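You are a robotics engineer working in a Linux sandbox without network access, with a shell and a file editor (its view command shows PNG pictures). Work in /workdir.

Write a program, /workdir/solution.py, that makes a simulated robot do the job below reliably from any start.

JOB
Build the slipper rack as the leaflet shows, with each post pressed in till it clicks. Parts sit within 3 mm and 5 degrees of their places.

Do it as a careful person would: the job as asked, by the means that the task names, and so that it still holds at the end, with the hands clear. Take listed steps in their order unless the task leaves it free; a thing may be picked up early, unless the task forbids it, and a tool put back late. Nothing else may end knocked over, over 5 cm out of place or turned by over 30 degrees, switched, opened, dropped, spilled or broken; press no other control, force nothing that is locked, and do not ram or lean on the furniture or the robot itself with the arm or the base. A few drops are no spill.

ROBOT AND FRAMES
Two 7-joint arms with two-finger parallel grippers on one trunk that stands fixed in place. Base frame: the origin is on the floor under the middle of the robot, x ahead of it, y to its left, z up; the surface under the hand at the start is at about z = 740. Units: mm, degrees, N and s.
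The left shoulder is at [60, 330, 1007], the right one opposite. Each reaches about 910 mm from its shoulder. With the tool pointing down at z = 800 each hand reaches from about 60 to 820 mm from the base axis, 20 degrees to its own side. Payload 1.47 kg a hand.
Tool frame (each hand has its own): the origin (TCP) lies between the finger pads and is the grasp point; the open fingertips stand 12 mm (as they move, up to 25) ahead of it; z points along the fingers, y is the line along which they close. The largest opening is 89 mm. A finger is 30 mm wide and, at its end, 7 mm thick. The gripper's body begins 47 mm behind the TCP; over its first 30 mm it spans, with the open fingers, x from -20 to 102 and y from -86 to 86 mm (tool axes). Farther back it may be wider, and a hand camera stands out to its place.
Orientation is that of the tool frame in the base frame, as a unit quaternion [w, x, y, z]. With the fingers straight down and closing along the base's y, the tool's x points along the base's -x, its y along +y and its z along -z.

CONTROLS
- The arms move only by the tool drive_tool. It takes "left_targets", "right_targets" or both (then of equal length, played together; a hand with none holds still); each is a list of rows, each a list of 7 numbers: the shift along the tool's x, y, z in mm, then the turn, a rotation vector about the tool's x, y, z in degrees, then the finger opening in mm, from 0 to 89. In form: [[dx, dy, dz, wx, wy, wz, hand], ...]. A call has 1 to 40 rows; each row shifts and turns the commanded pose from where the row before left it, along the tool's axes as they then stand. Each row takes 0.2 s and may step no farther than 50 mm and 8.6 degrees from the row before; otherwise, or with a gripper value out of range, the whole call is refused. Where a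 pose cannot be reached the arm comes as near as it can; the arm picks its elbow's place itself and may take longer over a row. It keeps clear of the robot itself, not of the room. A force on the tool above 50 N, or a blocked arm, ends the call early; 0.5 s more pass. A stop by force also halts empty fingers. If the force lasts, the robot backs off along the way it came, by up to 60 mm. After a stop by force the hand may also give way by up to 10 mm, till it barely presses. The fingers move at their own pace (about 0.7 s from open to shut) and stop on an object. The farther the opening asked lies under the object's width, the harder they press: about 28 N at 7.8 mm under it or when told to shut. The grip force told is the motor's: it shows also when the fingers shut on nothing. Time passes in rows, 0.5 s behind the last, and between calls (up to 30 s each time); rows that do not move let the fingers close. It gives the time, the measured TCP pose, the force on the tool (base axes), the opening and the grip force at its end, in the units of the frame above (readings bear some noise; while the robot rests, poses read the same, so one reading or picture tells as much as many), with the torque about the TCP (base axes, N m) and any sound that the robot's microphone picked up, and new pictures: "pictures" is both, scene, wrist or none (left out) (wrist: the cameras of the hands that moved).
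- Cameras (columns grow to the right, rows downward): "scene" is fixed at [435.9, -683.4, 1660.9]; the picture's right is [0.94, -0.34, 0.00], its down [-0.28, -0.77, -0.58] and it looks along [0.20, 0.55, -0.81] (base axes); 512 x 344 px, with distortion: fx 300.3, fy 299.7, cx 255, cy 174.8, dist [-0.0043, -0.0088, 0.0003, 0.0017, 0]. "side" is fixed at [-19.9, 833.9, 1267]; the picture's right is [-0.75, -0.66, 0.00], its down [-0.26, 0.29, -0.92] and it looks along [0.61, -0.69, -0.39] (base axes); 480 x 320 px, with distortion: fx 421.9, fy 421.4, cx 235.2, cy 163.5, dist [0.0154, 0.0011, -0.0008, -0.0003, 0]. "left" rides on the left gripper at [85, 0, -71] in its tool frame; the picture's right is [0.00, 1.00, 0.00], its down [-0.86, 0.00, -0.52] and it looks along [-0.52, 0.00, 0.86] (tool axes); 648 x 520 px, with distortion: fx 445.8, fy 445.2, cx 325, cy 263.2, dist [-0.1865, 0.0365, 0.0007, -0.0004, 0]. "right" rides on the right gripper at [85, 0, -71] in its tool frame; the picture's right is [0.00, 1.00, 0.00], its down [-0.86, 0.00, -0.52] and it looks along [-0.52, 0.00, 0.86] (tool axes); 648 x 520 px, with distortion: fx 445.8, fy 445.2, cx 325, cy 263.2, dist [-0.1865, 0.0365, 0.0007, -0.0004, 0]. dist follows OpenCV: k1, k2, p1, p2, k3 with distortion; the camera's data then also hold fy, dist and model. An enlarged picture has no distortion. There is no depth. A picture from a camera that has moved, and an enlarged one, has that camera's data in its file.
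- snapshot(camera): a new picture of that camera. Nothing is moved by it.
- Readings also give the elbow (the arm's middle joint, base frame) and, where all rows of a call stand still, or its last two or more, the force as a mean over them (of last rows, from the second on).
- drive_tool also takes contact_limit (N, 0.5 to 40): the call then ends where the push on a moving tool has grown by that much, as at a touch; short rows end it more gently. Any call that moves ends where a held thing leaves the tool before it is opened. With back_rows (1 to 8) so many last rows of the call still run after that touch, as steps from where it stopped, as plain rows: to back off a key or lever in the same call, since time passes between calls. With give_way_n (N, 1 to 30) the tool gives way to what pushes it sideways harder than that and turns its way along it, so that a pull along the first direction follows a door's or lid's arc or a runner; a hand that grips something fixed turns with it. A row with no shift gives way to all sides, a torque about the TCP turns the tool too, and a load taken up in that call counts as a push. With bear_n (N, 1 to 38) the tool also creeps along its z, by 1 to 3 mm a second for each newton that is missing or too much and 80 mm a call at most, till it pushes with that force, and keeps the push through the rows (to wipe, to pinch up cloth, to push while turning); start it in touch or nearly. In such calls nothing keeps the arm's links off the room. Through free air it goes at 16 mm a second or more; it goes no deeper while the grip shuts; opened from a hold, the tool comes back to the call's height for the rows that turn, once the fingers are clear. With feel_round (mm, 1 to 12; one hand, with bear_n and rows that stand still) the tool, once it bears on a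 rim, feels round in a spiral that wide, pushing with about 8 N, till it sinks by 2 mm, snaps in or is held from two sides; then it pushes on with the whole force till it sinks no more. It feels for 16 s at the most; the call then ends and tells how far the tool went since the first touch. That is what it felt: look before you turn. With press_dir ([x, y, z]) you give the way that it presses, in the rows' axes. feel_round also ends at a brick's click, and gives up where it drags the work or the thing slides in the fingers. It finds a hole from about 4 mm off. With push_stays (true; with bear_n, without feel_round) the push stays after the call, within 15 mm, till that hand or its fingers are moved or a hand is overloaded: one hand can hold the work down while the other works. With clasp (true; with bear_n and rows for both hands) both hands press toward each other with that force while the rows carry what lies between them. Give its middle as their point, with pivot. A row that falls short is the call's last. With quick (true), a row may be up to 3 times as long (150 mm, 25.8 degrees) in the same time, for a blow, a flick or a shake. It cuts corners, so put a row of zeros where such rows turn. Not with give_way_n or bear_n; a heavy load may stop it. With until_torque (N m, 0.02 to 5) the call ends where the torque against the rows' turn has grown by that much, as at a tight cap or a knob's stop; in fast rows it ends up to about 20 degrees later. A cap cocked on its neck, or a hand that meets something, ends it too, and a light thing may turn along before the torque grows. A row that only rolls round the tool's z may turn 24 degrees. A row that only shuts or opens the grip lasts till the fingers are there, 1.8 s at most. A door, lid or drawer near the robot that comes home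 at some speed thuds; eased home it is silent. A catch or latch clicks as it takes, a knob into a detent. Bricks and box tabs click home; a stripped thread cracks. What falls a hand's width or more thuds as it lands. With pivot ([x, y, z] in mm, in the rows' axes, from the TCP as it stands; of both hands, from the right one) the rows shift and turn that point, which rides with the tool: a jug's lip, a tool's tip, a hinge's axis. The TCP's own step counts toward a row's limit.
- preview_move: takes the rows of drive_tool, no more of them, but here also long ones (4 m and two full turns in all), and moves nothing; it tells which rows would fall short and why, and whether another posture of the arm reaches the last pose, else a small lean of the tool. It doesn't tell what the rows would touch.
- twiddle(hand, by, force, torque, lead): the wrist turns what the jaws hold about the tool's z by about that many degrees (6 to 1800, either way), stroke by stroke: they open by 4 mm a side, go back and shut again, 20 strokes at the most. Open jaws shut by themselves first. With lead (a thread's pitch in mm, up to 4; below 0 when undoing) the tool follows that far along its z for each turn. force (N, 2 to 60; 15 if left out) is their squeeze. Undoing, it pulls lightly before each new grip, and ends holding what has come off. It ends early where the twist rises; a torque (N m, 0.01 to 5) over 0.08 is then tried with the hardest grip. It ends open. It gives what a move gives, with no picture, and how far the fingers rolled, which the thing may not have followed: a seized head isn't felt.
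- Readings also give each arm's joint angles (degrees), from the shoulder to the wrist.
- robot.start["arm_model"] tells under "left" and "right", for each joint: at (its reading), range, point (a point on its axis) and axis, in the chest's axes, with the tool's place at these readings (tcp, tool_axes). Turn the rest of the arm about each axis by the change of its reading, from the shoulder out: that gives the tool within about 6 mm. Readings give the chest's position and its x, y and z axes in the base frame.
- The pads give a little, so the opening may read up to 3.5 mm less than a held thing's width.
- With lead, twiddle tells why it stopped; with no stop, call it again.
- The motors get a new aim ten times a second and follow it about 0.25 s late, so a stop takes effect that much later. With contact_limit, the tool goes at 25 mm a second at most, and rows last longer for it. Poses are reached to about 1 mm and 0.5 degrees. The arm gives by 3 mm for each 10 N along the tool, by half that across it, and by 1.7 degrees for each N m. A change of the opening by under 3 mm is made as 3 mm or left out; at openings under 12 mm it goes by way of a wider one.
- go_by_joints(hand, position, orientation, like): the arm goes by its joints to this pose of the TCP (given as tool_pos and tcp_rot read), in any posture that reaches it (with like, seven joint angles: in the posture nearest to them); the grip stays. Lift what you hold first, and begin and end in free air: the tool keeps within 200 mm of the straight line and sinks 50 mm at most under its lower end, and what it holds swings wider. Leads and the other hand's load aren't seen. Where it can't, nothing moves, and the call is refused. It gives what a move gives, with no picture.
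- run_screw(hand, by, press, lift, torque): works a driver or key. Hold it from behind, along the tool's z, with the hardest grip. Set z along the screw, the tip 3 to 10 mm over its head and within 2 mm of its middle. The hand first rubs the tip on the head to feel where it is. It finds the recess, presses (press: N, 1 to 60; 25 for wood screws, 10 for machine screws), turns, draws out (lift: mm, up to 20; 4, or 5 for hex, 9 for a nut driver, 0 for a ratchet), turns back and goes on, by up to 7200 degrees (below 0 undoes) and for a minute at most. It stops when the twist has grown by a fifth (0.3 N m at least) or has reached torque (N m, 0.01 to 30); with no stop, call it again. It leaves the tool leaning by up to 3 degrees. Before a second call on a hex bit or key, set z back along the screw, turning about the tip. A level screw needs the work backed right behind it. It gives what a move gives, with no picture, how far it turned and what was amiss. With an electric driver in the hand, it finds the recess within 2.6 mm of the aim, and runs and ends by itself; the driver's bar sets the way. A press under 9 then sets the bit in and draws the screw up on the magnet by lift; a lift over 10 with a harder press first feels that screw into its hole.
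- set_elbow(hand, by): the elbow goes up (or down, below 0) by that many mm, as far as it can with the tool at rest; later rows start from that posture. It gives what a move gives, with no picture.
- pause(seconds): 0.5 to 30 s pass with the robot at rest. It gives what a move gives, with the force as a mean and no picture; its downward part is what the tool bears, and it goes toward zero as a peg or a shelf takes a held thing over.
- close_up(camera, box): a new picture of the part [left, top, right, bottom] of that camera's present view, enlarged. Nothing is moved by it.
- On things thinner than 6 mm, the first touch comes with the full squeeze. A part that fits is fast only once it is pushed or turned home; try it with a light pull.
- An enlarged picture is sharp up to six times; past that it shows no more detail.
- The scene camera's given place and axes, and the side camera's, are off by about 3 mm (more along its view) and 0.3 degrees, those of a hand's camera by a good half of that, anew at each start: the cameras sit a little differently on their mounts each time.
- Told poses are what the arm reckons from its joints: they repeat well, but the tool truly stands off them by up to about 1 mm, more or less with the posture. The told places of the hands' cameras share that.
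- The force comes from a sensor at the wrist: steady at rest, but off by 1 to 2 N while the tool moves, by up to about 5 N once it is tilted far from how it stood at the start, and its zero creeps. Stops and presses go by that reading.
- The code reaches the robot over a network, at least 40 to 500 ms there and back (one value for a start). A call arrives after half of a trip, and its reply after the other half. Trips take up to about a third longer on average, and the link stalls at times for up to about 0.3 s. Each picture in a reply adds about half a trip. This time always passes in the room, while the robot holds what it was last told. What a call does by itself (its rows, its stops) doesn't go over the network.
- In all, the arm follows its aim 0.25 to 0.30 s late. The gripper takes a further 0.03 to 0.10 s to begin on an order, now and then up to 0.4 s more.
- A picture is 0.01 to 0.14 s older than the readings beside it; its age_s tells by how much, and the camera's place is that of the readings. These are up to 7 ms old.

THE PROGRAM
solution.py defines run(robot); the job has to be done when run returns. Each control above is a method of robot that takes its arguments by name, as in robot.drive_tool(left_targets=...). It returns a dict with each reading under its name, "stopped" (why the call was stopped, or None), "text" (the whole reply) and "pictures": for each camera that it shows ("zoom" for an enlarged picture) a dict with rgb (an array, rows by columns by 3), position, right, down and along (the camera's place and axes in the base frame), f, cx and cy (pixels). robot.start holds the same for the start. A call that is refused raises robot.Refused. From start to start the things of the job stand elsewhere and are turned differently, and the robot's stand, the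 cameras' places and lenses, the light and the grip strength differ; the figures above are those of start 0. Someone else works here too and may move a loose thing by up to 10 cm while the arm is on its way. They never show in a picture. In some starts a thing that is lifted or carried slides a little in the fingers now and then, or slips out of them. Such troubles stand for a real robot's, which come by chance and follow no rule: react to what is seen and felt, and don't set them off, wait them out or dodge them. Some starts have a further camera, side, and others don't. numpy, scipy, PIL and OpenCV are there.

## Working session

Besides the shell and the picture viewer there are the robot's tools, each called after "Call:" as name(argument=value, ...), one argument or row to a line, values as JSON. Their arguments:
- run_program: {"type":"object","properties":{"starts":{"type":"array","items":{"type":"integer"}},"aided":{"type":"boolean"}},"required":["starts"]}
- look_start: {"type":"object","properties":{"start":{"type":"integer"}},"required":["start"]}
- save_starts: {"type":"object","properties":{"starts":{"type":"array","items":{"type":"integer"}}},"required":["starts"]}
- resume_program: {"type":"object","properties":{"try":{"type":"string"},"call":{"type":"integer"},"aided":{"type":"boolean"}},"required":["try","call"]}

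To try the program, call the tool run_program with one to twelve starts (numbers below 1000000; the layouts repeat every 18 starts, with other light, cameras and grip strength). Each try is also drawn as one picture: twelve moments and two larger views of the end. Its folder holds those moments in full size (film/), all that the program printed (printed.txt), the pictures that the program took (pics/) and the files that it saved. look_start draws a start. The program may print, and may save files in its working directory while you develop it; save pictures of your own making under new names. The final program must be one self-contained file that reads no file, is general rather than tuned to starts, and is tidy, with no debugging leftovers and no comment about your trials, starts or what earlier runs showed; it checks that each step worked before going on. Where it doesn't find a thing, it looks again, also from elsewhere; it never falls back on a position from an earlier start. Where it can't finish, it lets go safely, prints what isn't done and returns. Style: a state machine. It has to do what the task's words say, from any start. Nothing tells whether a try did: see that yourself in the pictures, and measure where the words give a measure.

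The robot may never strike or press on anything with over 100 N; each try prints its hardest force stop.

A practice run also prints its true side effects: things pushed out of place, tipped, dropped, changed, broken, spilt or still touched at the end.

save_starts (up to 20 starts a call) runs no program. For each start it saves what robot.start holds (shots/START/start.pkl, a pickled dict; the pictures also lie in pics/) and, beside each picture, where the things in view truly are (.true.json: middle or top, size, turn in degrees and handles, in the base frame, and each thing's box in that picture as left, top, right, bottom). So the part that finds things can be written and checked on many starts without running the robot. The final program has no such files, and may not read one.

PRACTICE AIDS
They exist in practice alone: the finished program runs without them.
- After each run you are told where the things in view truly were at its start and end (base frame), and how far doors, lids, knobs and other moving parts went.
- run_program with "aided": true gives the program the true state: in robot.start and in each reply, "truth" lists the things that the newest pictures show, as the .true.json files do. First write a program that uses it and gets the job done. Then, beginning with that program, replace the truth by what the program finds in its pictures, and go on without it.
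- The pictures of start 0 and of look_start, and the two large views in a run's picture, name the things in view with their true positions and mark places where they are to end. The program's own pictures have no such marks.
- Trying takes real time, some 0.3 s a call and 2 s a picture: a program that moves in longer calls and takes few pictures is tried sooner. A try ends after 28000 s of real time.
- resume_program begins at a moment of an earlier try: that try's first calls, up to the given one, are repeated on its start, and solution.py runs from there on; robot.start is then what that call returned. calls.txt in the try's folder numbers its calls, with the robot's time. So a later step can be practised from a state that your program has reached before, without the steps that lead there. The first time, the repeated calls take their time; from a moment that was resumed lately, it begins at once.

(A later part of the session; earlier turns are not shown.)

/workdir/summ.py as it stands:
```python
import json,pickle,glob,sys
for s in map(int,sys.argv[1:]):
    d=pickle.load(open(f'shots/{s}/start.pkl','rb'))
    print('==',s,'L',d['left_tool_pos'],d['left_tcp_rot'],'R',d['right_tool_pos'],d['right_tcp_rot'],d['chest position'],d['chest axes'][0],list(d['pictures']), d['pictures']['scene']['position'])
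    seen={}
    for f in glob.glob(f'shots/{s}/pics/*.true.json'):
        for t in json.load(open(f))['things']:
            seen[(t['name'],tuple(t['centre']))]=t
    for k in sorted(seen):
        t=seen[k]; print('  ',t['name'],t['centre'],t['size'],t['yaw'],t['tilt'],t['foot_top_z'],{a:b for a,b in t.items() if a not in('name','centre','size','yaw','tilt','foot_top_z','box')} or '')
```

View /workdir/v/scenes0.png

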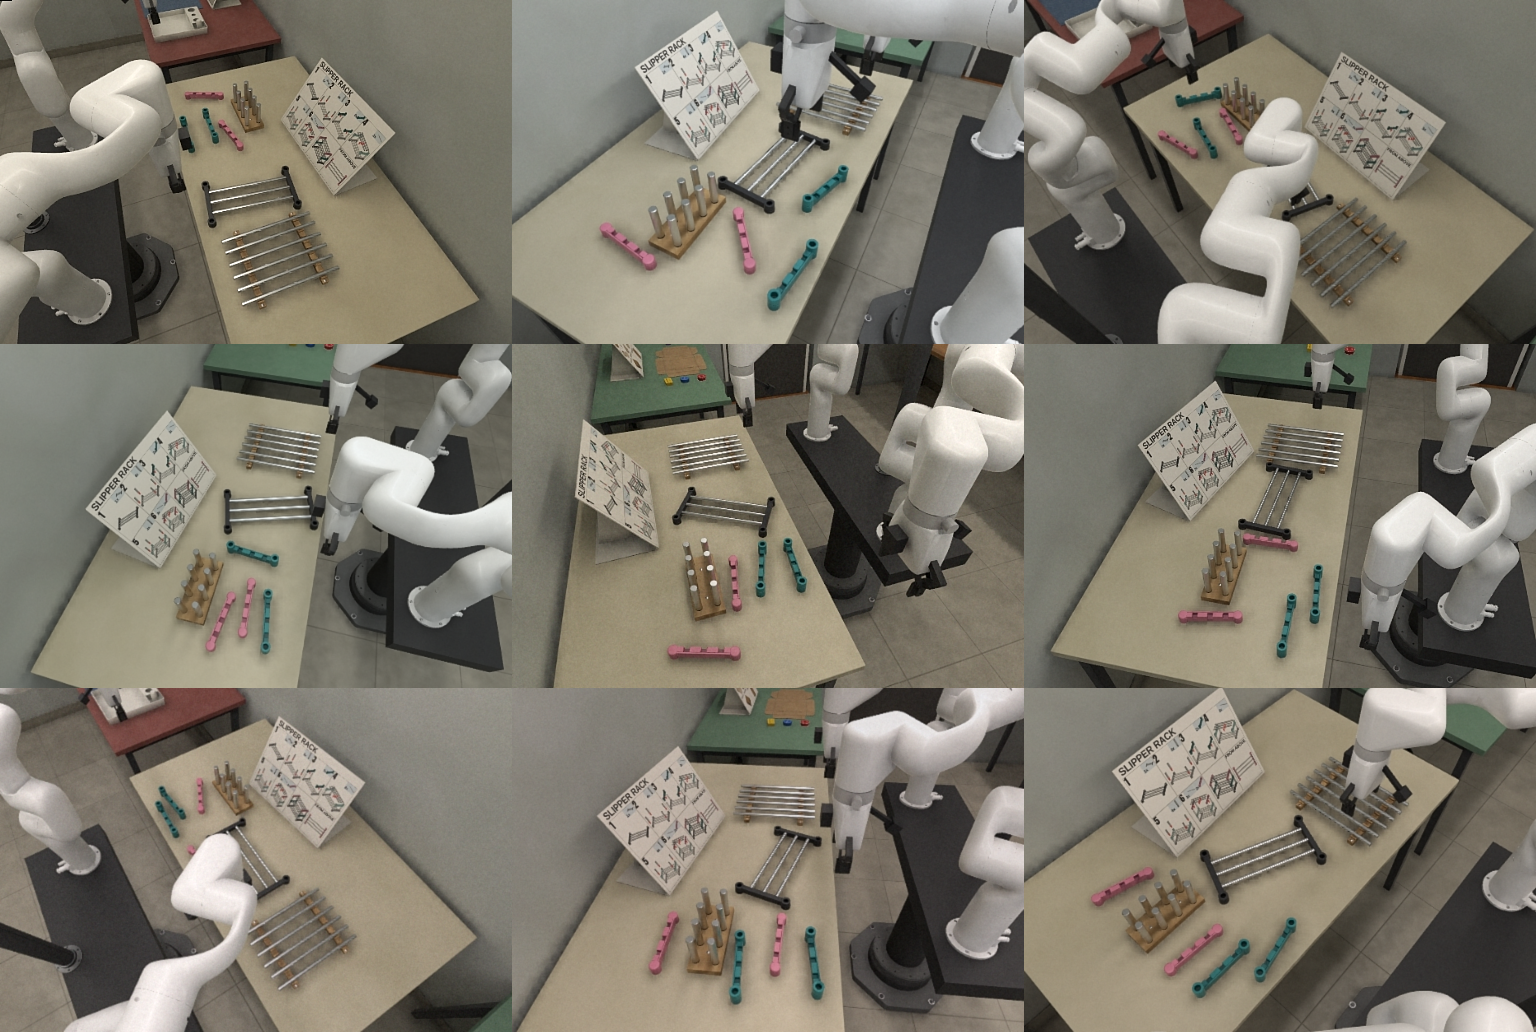

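View /workdir/v/scenes1.png

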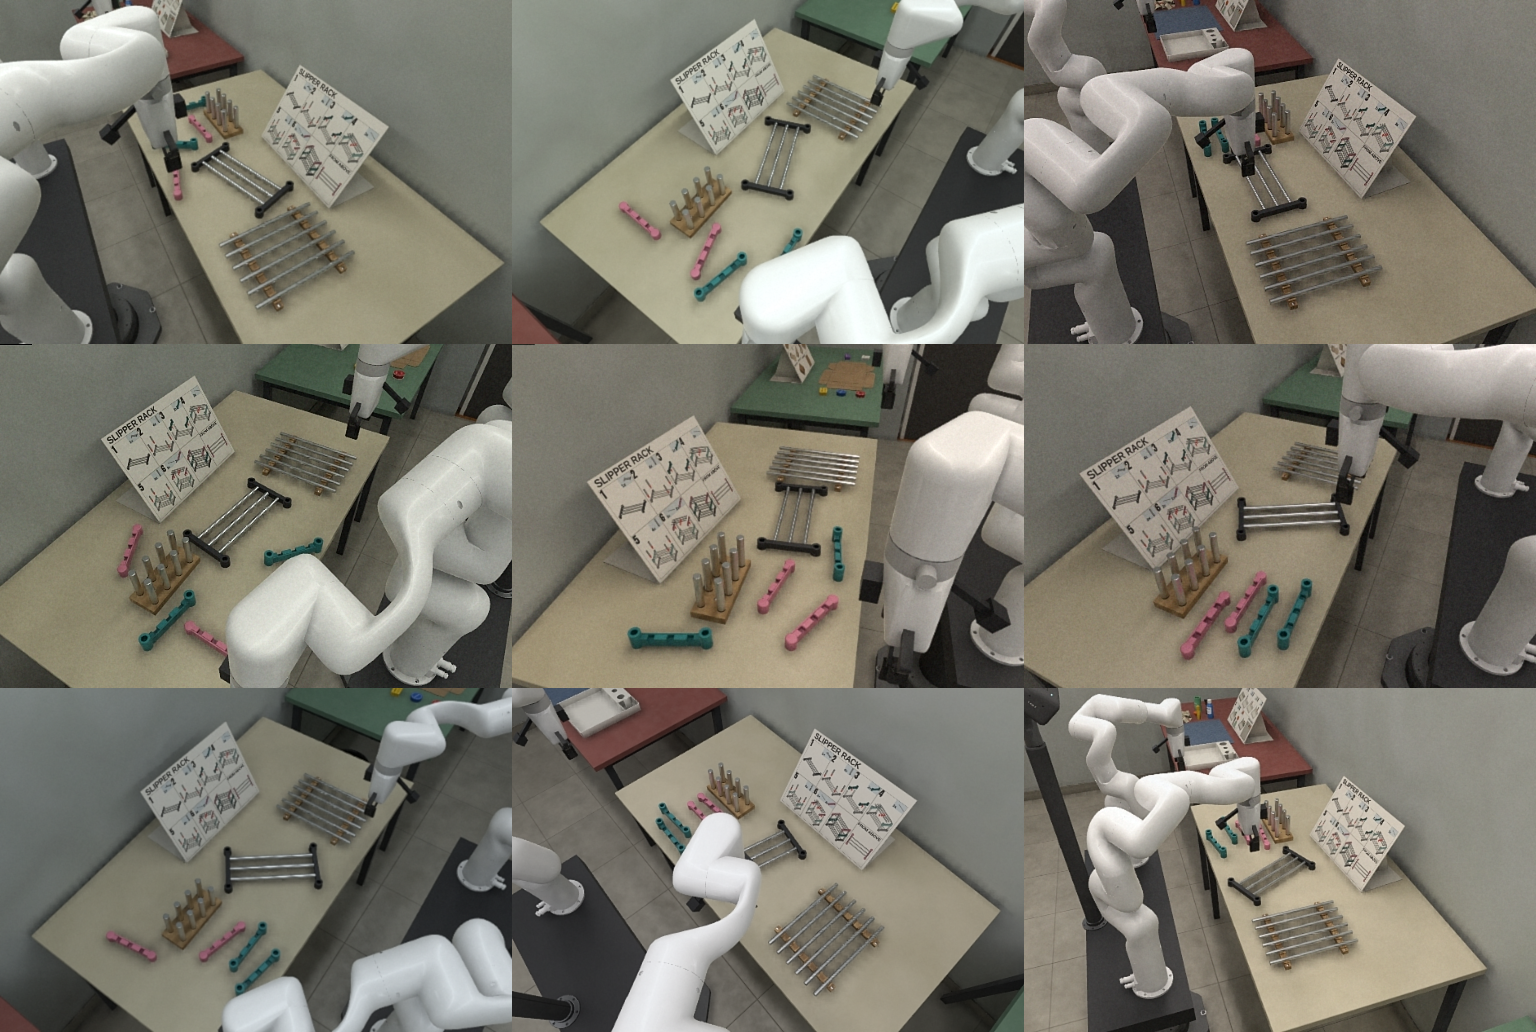

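```bash
cd /workdir; python3 summ.py 6 7 8 9 10 11 12 13 14 15 16 17 | awk '/shelf rod/{if(r++%6)next} /rack post/{if(p++%5)next} {print}' | cut -c1-220
```

```text
== 6 L [438.6, 680.3, 1009.8] [0.0, 0.0, 1.0, -0.001] R [405.7, -223.2, 1035.7] [0.002, 0.001, 1.0, -0.001] [0.0, -0.0, 1006.9] [1.0, 0.0004, 0.0] ['scene', 'right', 'left', 'side'] [ 314.1 -480.4 1778. ]
   pink side piece [432.0, 70.0, 754.0] [27.0, 177.0, 28.0] -172.0 0 [740.0, 768.0] 
   pink side piece [576.0, 357.0, 754.0] [27.0, 177.0, 28.0] 154.0 0 [740.0, 768.0] 
   rack base [580.0, -3.0, 753.0] [329.0, 179.0, 26.0] -90.0 0 [740.0, 766.0] 
   rack post [670.0, 220.0, 799.0] [19.0, 19.0, 112.0] -90.0 0 [743.0, 855.0] 
   shelf rod [575.0, -444.0, 762.0] [13.0, 13.0, 308.0] 90.0 90 [755.0, 770.0] 
   teal side piece [405.0, 317.0, 761.0] [27.0, 177.0, 42.0] 179.0 0 [740.0, 782.0] 
   teal side piece [458.0, 382.0, 761.0] [27.0, 177.0, 42.0] 6.0 0 [740.0, 782.0] 
== 7 L [440.5, 320.2, 1011.4] [-0.001, 0.002, 1.0, 0.004] R [449.1, -111.5, 988.8] [0.0, -0.001, 1.0, 0.0] [-0.1, -0.1, 1006.9] [1.0, 0.0004, 0.0] ['scene', 'right', 'left', 'side'] [ 548.3  870.8 1508.8]
   pink side piece [569.0, 397.0, 754.0] [27.0, 177.0, 28.0] -2.0 0 [740.0, 768.0] 
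   pink side piece [866.0, 420.0, 754.0] [27.0, 177.0, 28.0] 0.0 0 [740.0, 768.0] 
   rack base [581.0, 98.0, 753.0] [329.0, 179.0, 26.0] -109.0 0 [740.0, 766.0] 
   rack post [720.0, 320.0, 799.0] [19.0, 19.0, 112.0] -90.0 0 [743.0, 855.0] 
   shelf rod [625.0, -344.0, 762.0] [13.0, 13.0, 308.0] 90.0 90 [755.0, 770.0] 
   teal side piece [478.0, 446.0, 761.0] [27.0, 177.0, 42.0] 7.0 0 [740.0, 782.0] 
   teal side piece [663.0, 474.0, 761.0] [27.0, 177.0, 42.0] -175.0 0 [740.0, 782.0] 
== 8 L [333.0, 623.0, 1023.6] [0.0, -0.001, 1.0, 0.0] R [448.8, -112.9, 1018.0] [0.0, 0.0, 1.0, 0.001] [0.0, -0.0, 1007.0] [1.0, 0.0, 0.0] ['scene', 'right', 'left', 'side'] [ 153.5  504.8 1778.4]
   pink side piece [568.0, 359.0, 754.0] [27.0, 177.0, 28.0] -4.0 0 [740.0, 768.0] 
   pink side piece [850.0, 366.0, 754.0] [27.0, 177.0, 28.0] 166.0 0 [740.0, 768.0] 
   rack base [629.0, 39.0, 753.0] [329.0, 179.0, 26.0] -113.0 0 [740.0, 766.0] 
   rack post [670.0, 270.0, 799.0] [19.0, 19.0, 112.0] -90.0 0 [743.0, 855.0] 
   shelf rod [575.0, -394.0, 762.0] [13.0, 13.0, 308.0] 90.0 90 [755.0, 770.0] 
   teal side piece [413.0, 223.0, 761.0] [27.0, 177.0, 42.0] 11.0 0 [740.0, 782.0] 
   teal side piece [479.0, 346.0, 761.0] [27.0, 177.0, 42.0] -2.0 0 [740.0, 782.0] 
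== 9 L [467.0, 646.6, 1034.2] [0.002, -0.001, 1.0, -0.001] R [404.2, -224.8, 1079.0] [0.001, -0.001, 1.0, 0.0] [0.0, -0.2, 1007.1] [1.0, 0.0004, 0.0] ['scene', 'right', 'left', 'side'] [ 307.  -767.9 1522.8]
   pink side piece [463.0, 20.0, 754.0] [27.0, 177.0, 28.0] 163.0 0 [740.0, 768.0] 
   pink side piece [644.0, 243.0, 754.0] [27.0, 177.0, 28.0] 4.0 0 [740.0, 768.0] 
   rack base [657.0, -76.0, 753.0] [329.0, 179.0, 26.0] -72.0 0 [740.0, 766.0] 
   rack post [720.0, 170.0, 799.0] [19.0, 19.0, 112.0] -90.0 0 [743.0, 855.0] 
   shelf rod [625.0, -494.0, 762.0] [13.0, 13.0, 308.0] 90.0 90 [755.0, 770.0] 
   teal side piece [520.0, 193.0, 761.0] [27.0, 177.0, 42.0] -122.0 0 [740.0, 782.0] 
   teal side piece [661.0, 412.0, 761.0] [27.0, 177.0, 42.0] 87.0 0 [740.0, 782.0] 
== 10 L [313.4, 640.2, 1085.2] [0.0, 0.0, 1.0, 0.0] R [442.0, -139.2, 999.8] [0.001, 0.0, 1.0, 0.001] [-0.1, 0.1, 1007.1] [1.0, 0.0004, 0.0] ['scene', 'right', 'left', 'side'] [ 261.3  732.8 1729.1]
   pink side piece [634.0, 499.0, 754.0] [27.0, 177.0, 28.0] -163.0 0 [740.0, 768.0] 
   pink side piece [867.0, 545.0, 754.0] [27.0, 177.0, 28.0] -93.0 0 [740.0, 768.0] 
   rack base [665.0, 82.0, 753.0] [329.0, 179.0, 26.0] 111.0 0 [740.0, 766.0] 
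   rack post [720.0, 320.0, 799.0] [19.0, 19.0, 112.0] -90.0 0 [743.0, 855.0] 
   shelf rod [625.0, -344.0, 762.0] [13.0, 13.0, 308.0] 90.0 90 [755.0, 770.0] 
   teal side piece [441.0, 381.0, 761.0] [27.0, 177.0, 42.0] 1.0 0 [740.0, 782.0] 
   teal side piece [547.0, 534.0, 761.0] [27.0, 177.0, 42.0] 168.0 0 [740.0, 782.0] 
== 11 L [328.9, 627.1, 1090.9] [0.0, 0.0, 1.0, 0.0] R [438.4, -147.0, 1015.2] [-0.001, 0.0, 1.0, 0.0] [-0.1, 0.0, 1006.8] [1.0, 0.0004, 0.0] ['scene', 'right', 'left', 'side'] [  225.6 -1000.6  1696.5]
   pink side piece [538.0, 349.0, 754.0] [27.0, 177.0, 28.0] -2.0 0 [740.0, 768.0] 
   pink side piece [603.0, 343.0, 754.0] [27.0, 177.0, 28.0] -1.0 0 [740.0, 768.0] 
   rack base [553.0, 60.0, 753.0] [329.0, 179.0, 26.0] -88.0 0 [740.0, 766.0] 
   rack post [670.0, 270.0, 799.0] [19.0, 19.0, 112.0] -90.0 0 [743.0, 855.0] 
   shelf rod [575.0, -394.0, 762.0] [13.0, 13.0, 308.0] 90.0 90 [755.0, 770.0] 
   teal side piece [429.0, 342.0, 761.0] [27.0, 177.0, 42.0] -7.0 0 [740.0, 782.0] 
   teal side piece [485.0, 345.0, 761.0] [27.0, 177.0, 42.0] 0.0 0 [740.0, 782.0] 
== 12 L [281.9, 663.1, 993.2] [0.0, 0.001, 1.0, 0.0] R [388.7, -48.6, 1059.9] [0.0, -0.001, 1.0, 0.0] [0.0, -0.0, 1007.0] [1.0, 0.0004, 0.0] ['scene', 'right', 'left', 'side'] [ 194.1  819.4 1627.8]
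   pink side piece [475.0, 535.0, 754.0] [27.0, 177.0, 28.0] -93.0 0 [740.0, 768.0] 
   pink side piece [845.0, 421.0, 754.0] [27.0, 177.0, 28.0] 26.0 0 [740.0, 768.0] 
   rack base [637.0, 158.0, 753.0] [329.0, 179.0, 26.0] 81.0 0 [740.0, 766.0] 
   rack post [670.0, 370.0, 799.0] [19.0, 19.0, 112.0] -90.0 0 [743.0, 855.0] 
   shelf rod [575.0, -294.0, 762.0] [13.0, 13.0, 308.0] 90.0 90 [755.0, 770.0] 
   teal side piece [432.0, 196.0, 761.0] [27.0, 177.0, 42.0] -42.0 0 [740.0, 782.0] 
   teal side piece [606.0, 542.0, 761.0] [27.0, 177.0, 42.0] -7.0 0 [740.0, 782.0] 
== 13 L [336.8, 619.4, 1030.0] [0.001, -0.001, 1.0, -0.001] R [371.1, -124.4, 1090.7] [0.0, -0.001, 1.0, 0.0] [-0.1, 0.0, 1007.0] [1.0, 0.0004, 0.0] ['scene', 'right', 'left', 'side'] [ 410.4  965.1 1466.4]
   pink side piece [463.0, 394.0, 754.0] [27.0, 177.0, 28.0] 152.0 0 [740.0, 768.0] 
   pink side piece [566.0, 309.0, 754.0] [27.0, 177.0, 28.0] -12.0 0 [740.0, 768.0] 
   rack base [582.0, 11.0, 753.0] [329.0, 179.0, 26.0] -85.0 0 [740.0, 766.0] 
   rack post [670.0, 270.0, 799.0] [19.0, 19.0, 112.0] -90.0 0 [743.0, 855.0] 
   shelf rod [575.0, -394.0, 762.0] [13.0, 13.0, 308.0] 90.0 90 [755.0, 770.0] 
   teal side piece [436.0, 159.0, 761.0] [27.0, 177.0, 42.0] 8.0 0 [740.0, 782.0] 
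   teal side piece [746.0, 523.0, 761.0] [27.0, 177.0, 42.0] 105.0 0 [740.0, 782.0] 
== 14 L [411.8, 309.0, 1053.6] [0.0, 0.0, 1.0, 0.0] R [449.0, -112.2, 1017.6] [0.0, -0.001, 1.0, 0.0] [0.1, -0.2, 1007.1] [1.0, 0.0004, 0.0] ['scene', 'right', 'left', 'side'] [ 286.8  904.8 1461.2]
   pink side piece [590.0, 445.0, 754.0] [27.0, 177.0, 28.0] 0.0 0 [740.0, 768.0] 
   pink side piece [640.0, 538.0, 754.0] [27.0, 177.0, 28.0] 180.0 0 [740.0, 768.0] 
   rack base [621.0, 110.0, 753.0] [329.0, 179.0, 26.0] -151.0 0 [740.0, 766.0] 
   rack post [720.0, 370.0, 799.0] [19.0, 19.0, 112.0] -90.0 0 [743.0, 855.0] 
   shelf rod [625.0, -294.0, 762.0] [13.0, 13.0, 308.0] 90.0 90 [755.0, 770.0] 
   teal side piece [470.0, 433.0, 761.0] [27.0, 177.0, 42.0] -178.0 0 [740.0, 782.0] 
   teal side piece [536.0, 484.0, 761.0] [27.0, 177.0, 42.0] 2.0 0 [740.0, 782.0] 
== 15 L [333.8, 622.0, 1009.2] [0.001, 0.0, 1.0, 0.0] R [423.6, -187.1, 1012.3] [0.001, 0.0, 1.0, -0.001] [-0.1, -0.0, 1007.0] [1.0, 0.0004, 0.0] ['scene', 'right', 'left', 'side'] [ 190.7  795.7 2064.1]
   pink side piece [616.0, 356.0, 754.0] [27.0, 177.0, 28.0] -14.0 0 [740.0, 768.0] 
   pink side piece [837.0, 528.0, 754.0] [27.0, 177.0, 28.0] 99.0 0 [740.0, 768.0] 
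   rack base [644.0, 40.0, 753.0] [329.0, 179.0, 26.0] 38.0 0 [740.0, 766.0] 
   rack post [720.0, 270.0, 799.0] [19.0, 19.0, 112.0] -90.0 0 [743.0, 855.0] 
   shelf rod [625.0, -394.0, 762.0] [13.0, 13.0, 308.0] 90.0 90 [755.0, 770.0] 
   teal side piece [469.0, 379.0, 761.0] [27.0, 177.0, 42.0] 170.0 0 [740.0, 782.0] 
   teal side piece [540.0, 328.0, 761.0] [27.0, 177.0, 42.0] -1.0 0 [740.0, 782.0] 
== 16 L [351.0, 605.3, 1034.3] [0.0, 0.0, 1.0, 0.0] R [438.5, -148.6, 1045.6] [0.0, 0.0, 1.0, 0.0] [-0.1, 0.0, 1007.2] [1.0, 0.0, 0.0] ['scene', 'right', 'left', 'side'] [ 290.5 -436.5 1786.1]
   pink side piece [603.0, 286.0, 754.0] [27.0, 177.0, 28.0] 1.0 0 [740.0, 768.0] 
   pink side piece [660.0, 293.0, 754.0] [27.0, 177.0, 28.0] -177.0 0 [740.0, 768.0] 
   rack base [644.0, 21.0, 753.0] [329.0, 179.0, 26.0] 168.0 0 [740.0, 766.0] 
   rack post [720.0, 220.0, 799.0] [19.0, 19.0, 112.0] -90.0 0 [743.0, 855.0] 
   shelf rod [625.0, -444.0, 762.0] [13.0, 13.0, 308.0] 90.0 90 [755.0, 770.0] 
   teal side piece [462.0, 285.0, 761.0] [27.0, 177.0, 42.0] 179.0 0 [740.0, 782.0] 
   teal side piece [514.0, 338.0, 761.0] [27.0, 177.0, 42.0] 2.0 0 [740.0, 782.0] 
== 17 L [332.6, 623.4, 998.4] [0.0, 0.0, 1.0, 0.0] R [451.0, -106.2, 1043.9] [0.001, 0.0, 1.0, 0.0] [-0.0, 0.1, 1006.9] [1.0, 0.0, 0.0] ['scene', 'right', 'left', 'side'] [  141.1 -1305.9  1916.4]
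   pink side piece [543.0, 356.0, 754.0] [27.0, 177.0, 28.0] 5.0 0 [740.0, 768.0] 
   pink side piece [615.0, 301.0, 754.0] [27.0, 177.0, 28.0] -3.0 0 [740.0, 768.0] 
   rack base [573.0, 39.0, 753.0] [329.0, 179.0, 26.0] 25.0 0 [740.0, 766.0] 
   rack post [670.0, 270.0, 799.0] [19.0, 19.0, 112.0] -90.0 0 [743.0, 855.0] 
   shelf rod [575.0, -394.0, 762.0] [13.0, 13.0, 308.0] 90.0 90 [755.0, 770.0] 
   teal side piece [405.0, 302.0, 761.0] [27.0, 177.0, 42.0] 12.0 0 [740.0, 782.0] 
   teal side piece [482.0, 383.0, 761.0] [27.0, 177.0, 42.0] 5.0 0 [740.0, 782.0] 
```

```bash
cd /workdir; cat > solution.py <<'E'
import numpy as np, cv2
def run(robot):
    s=robot.start
    print([m for m in dir(robot) if not m.startswith('_')])
    print(s.get('truth'))
    r=robot.close_up(camera='scene',box=[120,10,250,160])
    print(r['text'])
    print({k:(v if k!='rgb' else v.shape) for k,v in r['pictures']['zoom'].items()})
    r=robot.close_up(camera='side',box=[100,40,280,160])
    print(r['text'])
E
```

```text
(no output)
```

Call:
run_program(
  starts=[1],
  aided=true,
)

```text
start 1: the program ran to its end; ended at 1 s after 2 calls; force stops 0; side effects: none; picture: runs/002_start1/film.png
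truly, at the start (base frame, mm): rack base middle [600.0, 58.0, 753.0], turned -96.0 degrees; teal side piece middle [405.0, 366.0, 761.0], turned -7.0 degrees; teal side piece middle [438.0, 96.0, 761.0], turned 164.0 degrees; shelf rod middle [575.0, -196.0, 762.0], turned 90.0 degrees; shelf rod middle [575.0, -234.0, 762.0], turned 90.0 degrees; shelf rod middle [575.0, -276.0, 762.0], turned 90.0 degrees; pink side piece middle [548.0, 333.0, 754.0], turned 40.0 degrees; pink side piece middle [774.0, 475.0, 754.0], turned -98.0 degrees; shelf rod middle [575.0, -316.0, 762.0], turned 90.0 degrees; shelf rod middle [575.0, -354.0, 762.0], turned 90.0 degrees; shelf rod middle [575.0, -394.0, 762.0], turned 90.0 degrees; rack post middle [670.0, 420.0, 799.0], turned -90.0 degrees; rack post middle [670.0, 370.0, 799.0], turned -90.0 degrees; rack post middle [670.0, 320.0, 799.0], turned -90.0 degrees; rack post middle [670.0, 270.0, 799.0], turned -90.0 degrees; rack post middle [720.0, 420.0, 799.0], turned -90.0 degrees
truly, at the end (base frame, mm): rack base middle [600.0, 58.0, 753.0], turned -96.0 degrees; teal side piece middle [405.0, 366.0, 761.0], turned -7.0 degrees; teal side piece middle [438.0, 96.0, 761.0], turned 164.0 degrees; shelf rod middle [575.0, -196.0, 762.0], turned 90.0 degrees; shelf rod middle [575.0, -234.0, 762.0], turned 90.0 degrees; shelf rod middle [575.0, -276.0, 762.0], turned 90.0 degrees; pink side piece middle [548.0, 333.0, 754.0], turned 40.0 degrees; pink side piece middle [774.0, 475.0, 754.0], turned -98.0 degrees; shelf rod middle [575.0, -316.0, 762.0], turned 90.0 degrees; shelf rod middle [575.0, -354.0, 762.0], turned 90.0 degrees; shelf rod middle [575.0, -394.0, 762.0], turned 90.0 degrees; rack post middle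 [670.0, 420.0, 799.0], turned -90.0 degrees; rack post middle [670.0, 370.0, 799.0], turned -90.0 degrees; rack post middle [670.0, 320.0, 799.0], turned -90.0 degrees; rack post middle [670.0, 270.0, 799.0], turned -90.0 degrees; rack post middle [720.0, 420.0, 799.0], turned -90.0 degrees
top_z': [740.0, 766.0]}, {'name': 'teal side piece', 'centre': [405.0, 366.0, 761.0], 'size': [27.0, 177.0, 42.0], 'yaw': -7.0, 'tilt': 0, 'foot_top_z': [740.0, 782.0]}, {'name': 'teal side piece', 'centre': [438.0, 96.0, 761.0], 'size': [27.0, 177.0, 42.0], 'yaw': 164.0, 'tilt': 0, 'foot_top_z': [740.0, 782.0]}, {'name': 'shelf rod', 'centre': [575.0, -196.0, 762.0], 'size': [13.0, 13.0, 308.0], 'yaw': 90.0, 'tilt': 90, 'foot_top_z': [755.0, 770.0]}, {'name': 'shelf rod', 'centre': [575.0, -234.0, 762.0], 'size': [13.0, 13.0, 308.0], 'yaw': 90.0, 'tilt': 90, 'foot_top_z': [755.0, 770.0]}, {'name': 'shelf rod', 'centre': [575.0, -276.0, 762.0], 'size': [13.0, 13.0, 308.0], 'yaw': 90.0, 'tilt': 90, 'foot_top_z': [755.0, 770.0]}, {'name': 'pink side piece', 'centre': [548.0, 333.0, 754.0], 'size': [27.0, 177.0, 28.0], 'yaw': 40.0, 'tilt': 0, 'foot_top_z': [740.0, 768.0]}, {'name': 'pink side piece', 'centre': [774.0, 475.0, 754.0], 'size': [27.0, 177.0, 28.0], 'yaw': -98.0, 'tilt': 0, 'foot_top_z': [740.0, 768.0]}, {'name': 'shelf rod', 'centre': [575.0, -316.0, 762.0], 'size': [13.0, 13.0, 308.0], 'yaw': 90.0, 'tilt': 90, 'foot_top_z': [755.0, 770.0]}, {'name': 'shelf rod', 'centre': [575.0, -354.0, 762.0], 'size': [13.0, 13.0, 308.0], 'yaw': 90.0, 'tilt': 90, 'foot_top_z': [755.0, 770.0]}, {'name': 'shelf rod', 'centre': [575.0, -394.0, 762.0], 'size': [13.0, 13.0, 308.0], 'yaw': 90.0, 'tilt': 90, 'foot_top_z': [755.0, 770.0]}, {'name': 'rack post', 'centre': [670.0, 420.0, 799.0], 'size':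 [19.0, 19.0, 112.0], 'yaw': -90.0, 'tilt': 0, 'foot_top_z': [743.0, 855.0]}, {'name': 'rack post', 'centre': [670.0, 370.0, 799.0], 'size': [19.0, 19.0, 112.0], 'yaw': -90.0, 'tilt': 0, 'foot_top_z': [743.0, 855.0]}, {'name': 'rack post', 'centre': [670.0, 320.0, 799.0], 'size': [19.0, 19.0, 112.0], 'yaw': -90.0, 'tilt': 0, 'foot_top_z': [743.0, 855.0]}, {'name': 'rack post', 'centre': [670.0, 270.0, 799.0], 'size': [19.0, 19.0, 112.0], 'yaw': -90.0, 'tilt': 0, 'foot_top_z': [743.0, 855.0]}, {'name': 'rack post', 'centre': [720.0, 420.0, 799.0], 'size': [19.0, 19.0, 112.0], 'yaw': -90.0, 'tilt': 0, 'foot_top_z': [743.0, 855.0]}]
2.29 times; it has an f, cx and cy of its own
{'position': array([ 257.9,  775. , 1466.6]), 'right': array([-0.8832, -0.469 ,  0.    ]), 'down': array([-0.3241,  0.6103, -0.7229]), 'along': array([ 0.339 , -0.6384, -0.691 ]), 'f': 859.2, 'cx': 417.0, 'cy': 379.5, 'age_s': 0.046, 'rgb': (346, 512, 3)}
2.67 times; it has an f, cx and cy of its own
```

```bash
cd /workdir; ls -R runs/002_start1 | head -50; head -c 600 runs/002_start1/printed.txt; cat runs/002_start1/calls.txt
```

```text
runs/002_start1:
calls.txt
film
film.png
pics
printed.txt
solution.py

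runs/002_start1/film:
00_0s.png
01_0s.png
02_0s.png
03_0s.png
04_0s.png
05_0s.png
06_1s.png
07_1s.png
08_1s.png
09_1s.png
10_1s.png
11_1s.png

runs/002_start1/pics:
000_left.json
000_left.png
000_right.json
000_right.png
000_scene.json
000_scene.png
000_side.json
000_side.png
001_zoom.json
001_zoom.png
002_zoom.json
002_zoom.png
['Refused', 'start']
[{'name': 'rack base', 'centre': [600.0, 58.0, 753.0], 'size': [329.0, 179.0, 26.0], 'yaw': -96.0, 'tilt': 0, 'foot_top_z': [740.0, 766.0]}, {'name': 'teal side piece', 'centre': [405.0, 366.0, 761.0], 'size': [27.0, 177.0, 42.0], 'yaw': -7.0, 'tilt': 0, 'foot_top_z': [740.0, 782.0]}, {'name': 'teal side piece', 'centre': [438.0, 96.0, 761.0], 'size': [27.0, 177.0, 42.0], 'yaw': 164.0, 'tilt': 0, 'foot_top_z': [740.0, 782.0]}, {'name': 'shelf rod', 'centre': [575.0, -196.0, 762.0], 'size': [13.0, 13.0, 308.0], 'yaw': 90.0, 'tilt': 90, 'foot_top_z': [755.0, 770.0]}, {'name'1 0.1 s close_up
2 0.5 s close_up
```

View /workdir/runs/002_start1/film.png

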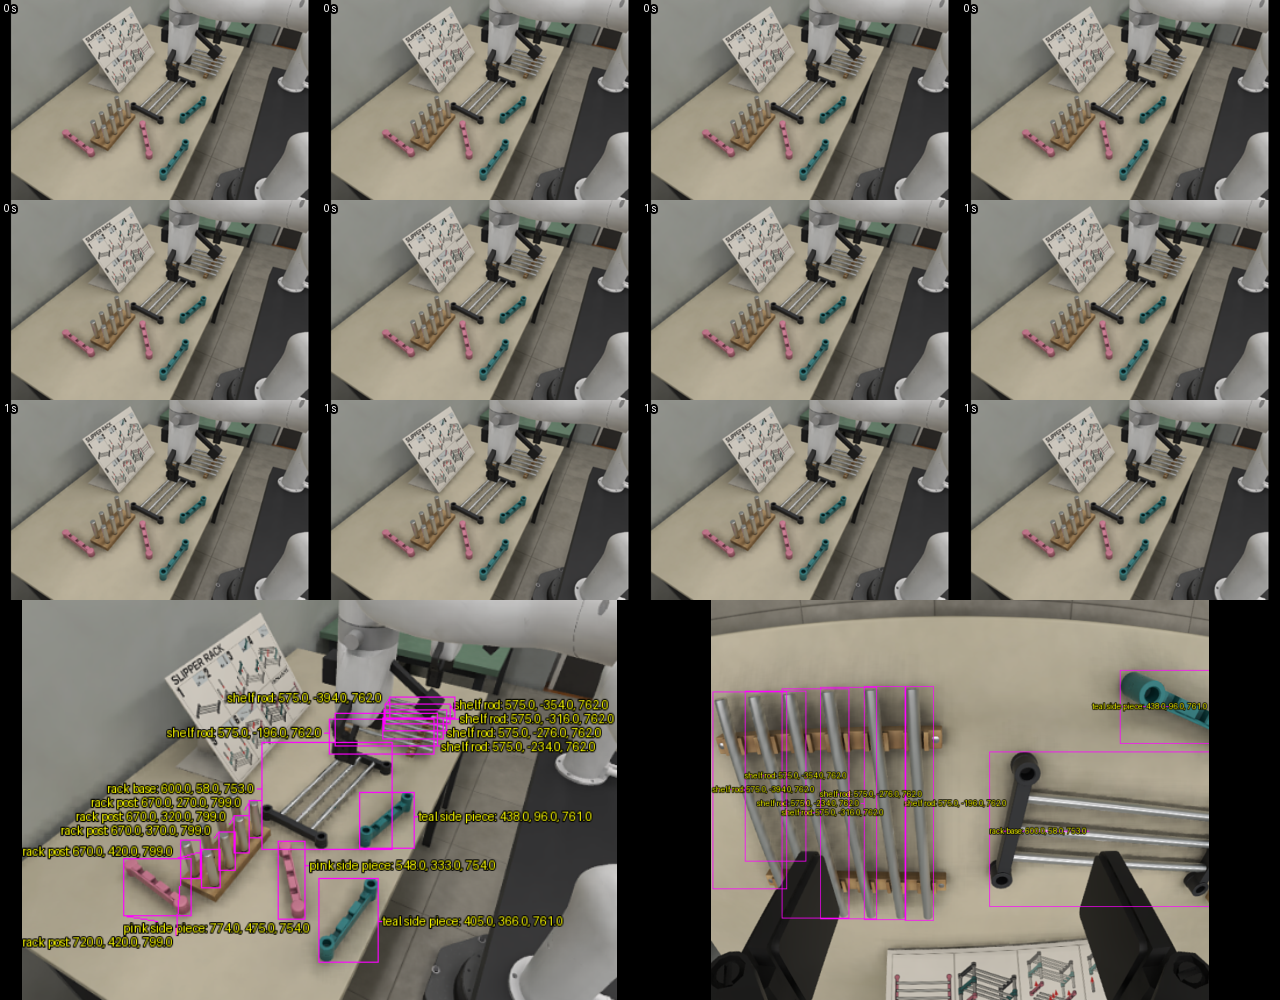

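```bash
cd /workdir; mkdir -p dev; cat > dev/lib0.py <<'E'
import numpy as np, cv2, pickle
from scipy.spatial.transform import Rotation as Rot
def quat2R(q): return Rot.from_quat([q[1],q[2],q[3],q[0]]).as_matrix()
def R2quat(R):
    q=Rot.from_matrix(R).as_quat(); return [float(q[3]),float(q[0]),float(q[1]),float(q[2])]
DOWN=np.diag([-1.,1,-1])
def Rz(a): return Rot.from_euler('z',a,degrees=True).as_matrix()
def Ry(a): return Rot.from_euler('y',a,degrees=True).as_matrix()
def Rx(a): return Rot.from_euler('x',a,degrees=True).as_matrix()
class Arm:
    def __init__(s,robot,side):
        s.robot=robot;s.side=side;s.upd(robot.start);s.grip=89
    def upd(s,r):
        s.r=r
        if s.side+'_tool_pos' in r:
            s.p=np.array(r[s.side+'_tool_pos']);s.R=quat2R(r[s.side+'_tcp_rot'])
        return r
    def rows(s,p,R,grip,step=40,ang=8):
        p=np.array(p,float);rv=Rot.from_matrix(s.R.T@R).as_rotvec()
        n=max(1,int(np.ceil(max(np.linalg.norm(p-s.p)/step,np.degrees(np.linalg.norm(rv))/ang))))
        out=[];Rc=s.R.copy()
        for i in range(n):
            d=Rc.T@(p-s.p)/n
            out.append([*map(float,d),*map(float,np.degrees(rv)/n),grip]);Rc=Rc@Rot.from_rotvec(rv/n).as_matrix()
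        return out
    def go(s,p,R=None,grip=None,step=40,**k):
        if R is None:R=s.R
        if grip is not None:s.grip=grip
        rows=s.rows(p,R,s.grip,step)
        while rows:
            r=s.upd(s.robot.drive_tool(**{s.side+'_targets':rows[:40]},**k));rows=rows[40:]
            if r['stopped']:break
        return r
    def raw(s,rows,**k):
        return s.upd(s.robot.drive_tool(**{s.side+'_targets':rows},**k))
E
cat dev/lib0.py > solution.py; cat >> solution.py <<'E'
def run(robot):
    R=Arm(robot,'right');L=Arm(robot,'left')
    r=R.go([600,0,1050],Ry(-30)@DOWN,pictures='wrist');print(r['text'])
    r=robot.close_up(camera='right',box=[130,100,520,400]);print(r['text'])
    r=R.go([700,30,1020],Ry(-30)@DOWN,pictures='wrist');print(r['text'])
    for b in ([100,60,330,250],[320,60,550,250],[100,230,330,420],[320,230,550,420]):
        r=robot.close_up(camera='right',box=b);print(r['text'])
E
```

```text
(no output)
```

Call:
run_program(
  starts=[1],
)

```text
start 1: the program ran to its end; ended at 5 s after 7 calls; force stops 0; side effects: none; picture: runs/003_start1/film.png
truly, at the start (base frame, mm): rack base middle [600.0, 58.0, 753.0], turned -96.0 degrees; teal side piece middle [405.0, 366.0, 761.0], turned -7.0 degrees; teal side piece middle [438.0, 96.0, 761.0], turned 164.0 degrees; shelf rod middle [575.0, -196.0, 762.0], turned 90.0 degrees; shelf rod middle [575.0, -234.0, 762.0], turned 90.0 degrees; shelf rod middle [575.0, -276.0, 762.0], turned 90.0 degrees; pink side piece middle [548.0, 333.0, 754.0], turned 40.0 degrees; pink side piece middle [774.0, 475.0, 754.0], turned -98.0 degrees; shelf rod middle [575.0, -316.0, 762.0], turned 90.0 degrees; shelf rod middle [575.0, -354.0, 762.0], turned 90.0 degrees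; shelf rod middle [575.0, -394.0, 762.0], turned 90.0 degrees; rack post middle [670.0, 420.0, 799.0], turned -90.0 degrees; rack post middle [670.0, 370.0, 799.0], turned -90.0 degrees; rack post middle [670.0, 320.0, 799.0], turned -90.0 degrees; rack post middle [670.0, 270.0, 799.0], turned -90.0 degrees; rack post middle [720.0, 420.0, 799.0], turned -90.0 degrees
truly, at the end (base frame, mm): rack base middle [600.0, 58.0, 753.0], turned -96.0 degrees; teal side piece middle [405.0, 366.0, 761.0], turned -7.0 degrees; teal side piece middle [438.0, 96.0, 761.0], turned 164.0 degrees; shelf rod middle [575.0, -196.0, 762.0], turned 90.0 degrees; shelf rod middle [575.0, -234.0, 762.0], turned 90.0 degrees; shelf rod middle [575.0, -276.0, 762.0], turned 90.0 degrees; pink side piece middle [548.0, 333.0, 754.0], turned 40.0 degrees; pink side piece middle [774.0, 475.0, 754.0], turned -98.0 degrees; shelf rod middle [575.0, -316.0, 762.0], turned 90.0 degrees; shelf rod middle [575.0, -354.0, 762.0], turned 90.0 degrees; shelf rod middle [575.0, -394.0, 762.0], turned 90.0 degrees; rack post middle [670.0, 420.0, 799.0], turned -90.0 degrees; rack post middle [670.0, 370.0, 799.0], turned -90.0 degrees; rack post middle [670.0, 320.0, 799.0], turned -90.0 degrees; rack post middle [670.0, 270.0, 799.0], turned -90.0 degrees; rack post middle [720.0, 420.0, 799.0], turned -90.0 degrees
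t: 1.9
left_tool_pos: [451.4, 273.9, 1089.8]
left_tcp_rot: [0.001, -0.001, 1.0, 0.0]
left_contact_force: [0.0, 0.0, -0.1]
left_torque: [0.0, -0.01, 0.0]
left_gripper_width: 88.7
left_grasp_force: 0.1
left_joint angles: [63.4, -24.2, -43.8, 112.7, -16.6, 85.4, -156.3]
left_elbow: [54.1, 423.0, 1289.8]
right_tool_pos: [600.5, -0.6, 1050.5]
right_tcp_rot: [0.258, 0.001, 0.966, 0.001]
right_contact_force: [0.1, 0.0, 0.3]
right_torque: [-0.01, 0.0, 0.01]
right_gripper_width: 88.7
right_grasp_force: 0.1
right_joint angles: [82.2, 18.7, -53.0, 98.2, -1.8, 44.9, -144.9]
right_elbow: [118.1, -213.2, 1274.1]
right joints allow a turn about the tool's z of: [360.0, -30.0]
chest position: [0.1, -0.0, 1007.0]
chest axes: [[1.0, 0.0, -0.0001], [0.0, 1.0, 0.0], [0.0001, 0.0, 1.0]]
1.55 times; it has an f, cx and cy of its own
t: 3.7
left_tool_pos: [451.3, 274.0, 1089.9]
left_tcp_rot: [0.001, -0.001, 1.0, 0.0]
left_contact_force: [0.1, 0.2, 0.0]
left_torque: [-0.02, 0.01, -0.01]
left_gripper_width: 88.7
left_grasp_force: 0.2
left_joint angles: [63.4, -24.2, -43.8, 112.7, -16.6, 85.4, -156.3]
left_elbow: [54.1, 423.0, 1289.8]
right_tool_pos: [699.5, 31.4, 1020.0]
right_tcp_rot: [0.259, -0.002, 0.966, -0.002]
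right_contact_force: [-0.4, -0.1, 0.2]
right_torque: [0.01, -0.07, 0.03]
right_gripper_width: 88.7
right_grasp_force: 0.2
right_joint angles: [59.3, 40.6, -40.3, 70.2, 11.9, 50.4, -153.3]
right_elbow: [201.9, -157.1, 1203.2]
right joints allow a turn about the tool's z of: [350.0, -30.0]
chest position: [0.0, -0.0, 1007.0]
chest axes: [[1.0, 0.0, 0.0], [0.0, 1.0, 0.0], [0.0, 0.0, 1.0]]
2.46 times; it has an f, cx and cy of its own
2.45 times; it has an f, cx and cy of its own
2.54 times; it has an f, cx and cy of its own
2.54 times; it has an f, cx and cy of its own
```

```bash
cd /workdir; ls runs/003_start1/pics; python3 -c "
import cv2,glob,numpy as np
fs=sorted(glob.glob('runs/003_start1/pics/00[1-9]*.png'))
ims=[cv2.rotate(cv2.imread(f),cv2.ROTATE_180) for f in fs]
print([(f,i.shape) for f,i in zip(fs,ims)])
cv2.imwrite('v/a.png',np.hstack([cv2.resize(i,(648,520)) for i in ims[:3]]))
z=[cv2.resize(i,(648,520)) for i in ims[3:]]
cv2.imwrite('v/b.png',np.vstack([np.hstack([z[3],z[2]]),np.hstack([z[1],z[0]])]))
"
```

```text
000_left.json
000_left.png
000_right.json
000_right.png
000_scene.json
000_scene.png
000_side.json
000_side.png
001_right.json
001_right.png
002_zoom.json
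002_zoom.png
003_right.json
003_right.png
004_zoom.json
004_zoom.png
005_zoom.json
005_zoom.png
006_zoom.json
006_zoom.png
007_zoom.json
007_zoom.png
[('runs/003_start1/pics/001_right.png', (520, 648, 3)), ('runs/003_start1/pics/002_zoom.png', (520, 648, 3)), ('runs/003_start1/pics/003_right.png', (520, 648, 3)), ('runs/003_start1/pics/004_zoom.png', (520, 648, 3)), ('runs/003_start1/pics/005_zoom.png', (520, 648, 3)), ('runs/003_start1/pics/006_zoom.png', (520, 648, 3)), ('runs/003_start1/pics/007_zoom.png', (520, 648, 3))]
```

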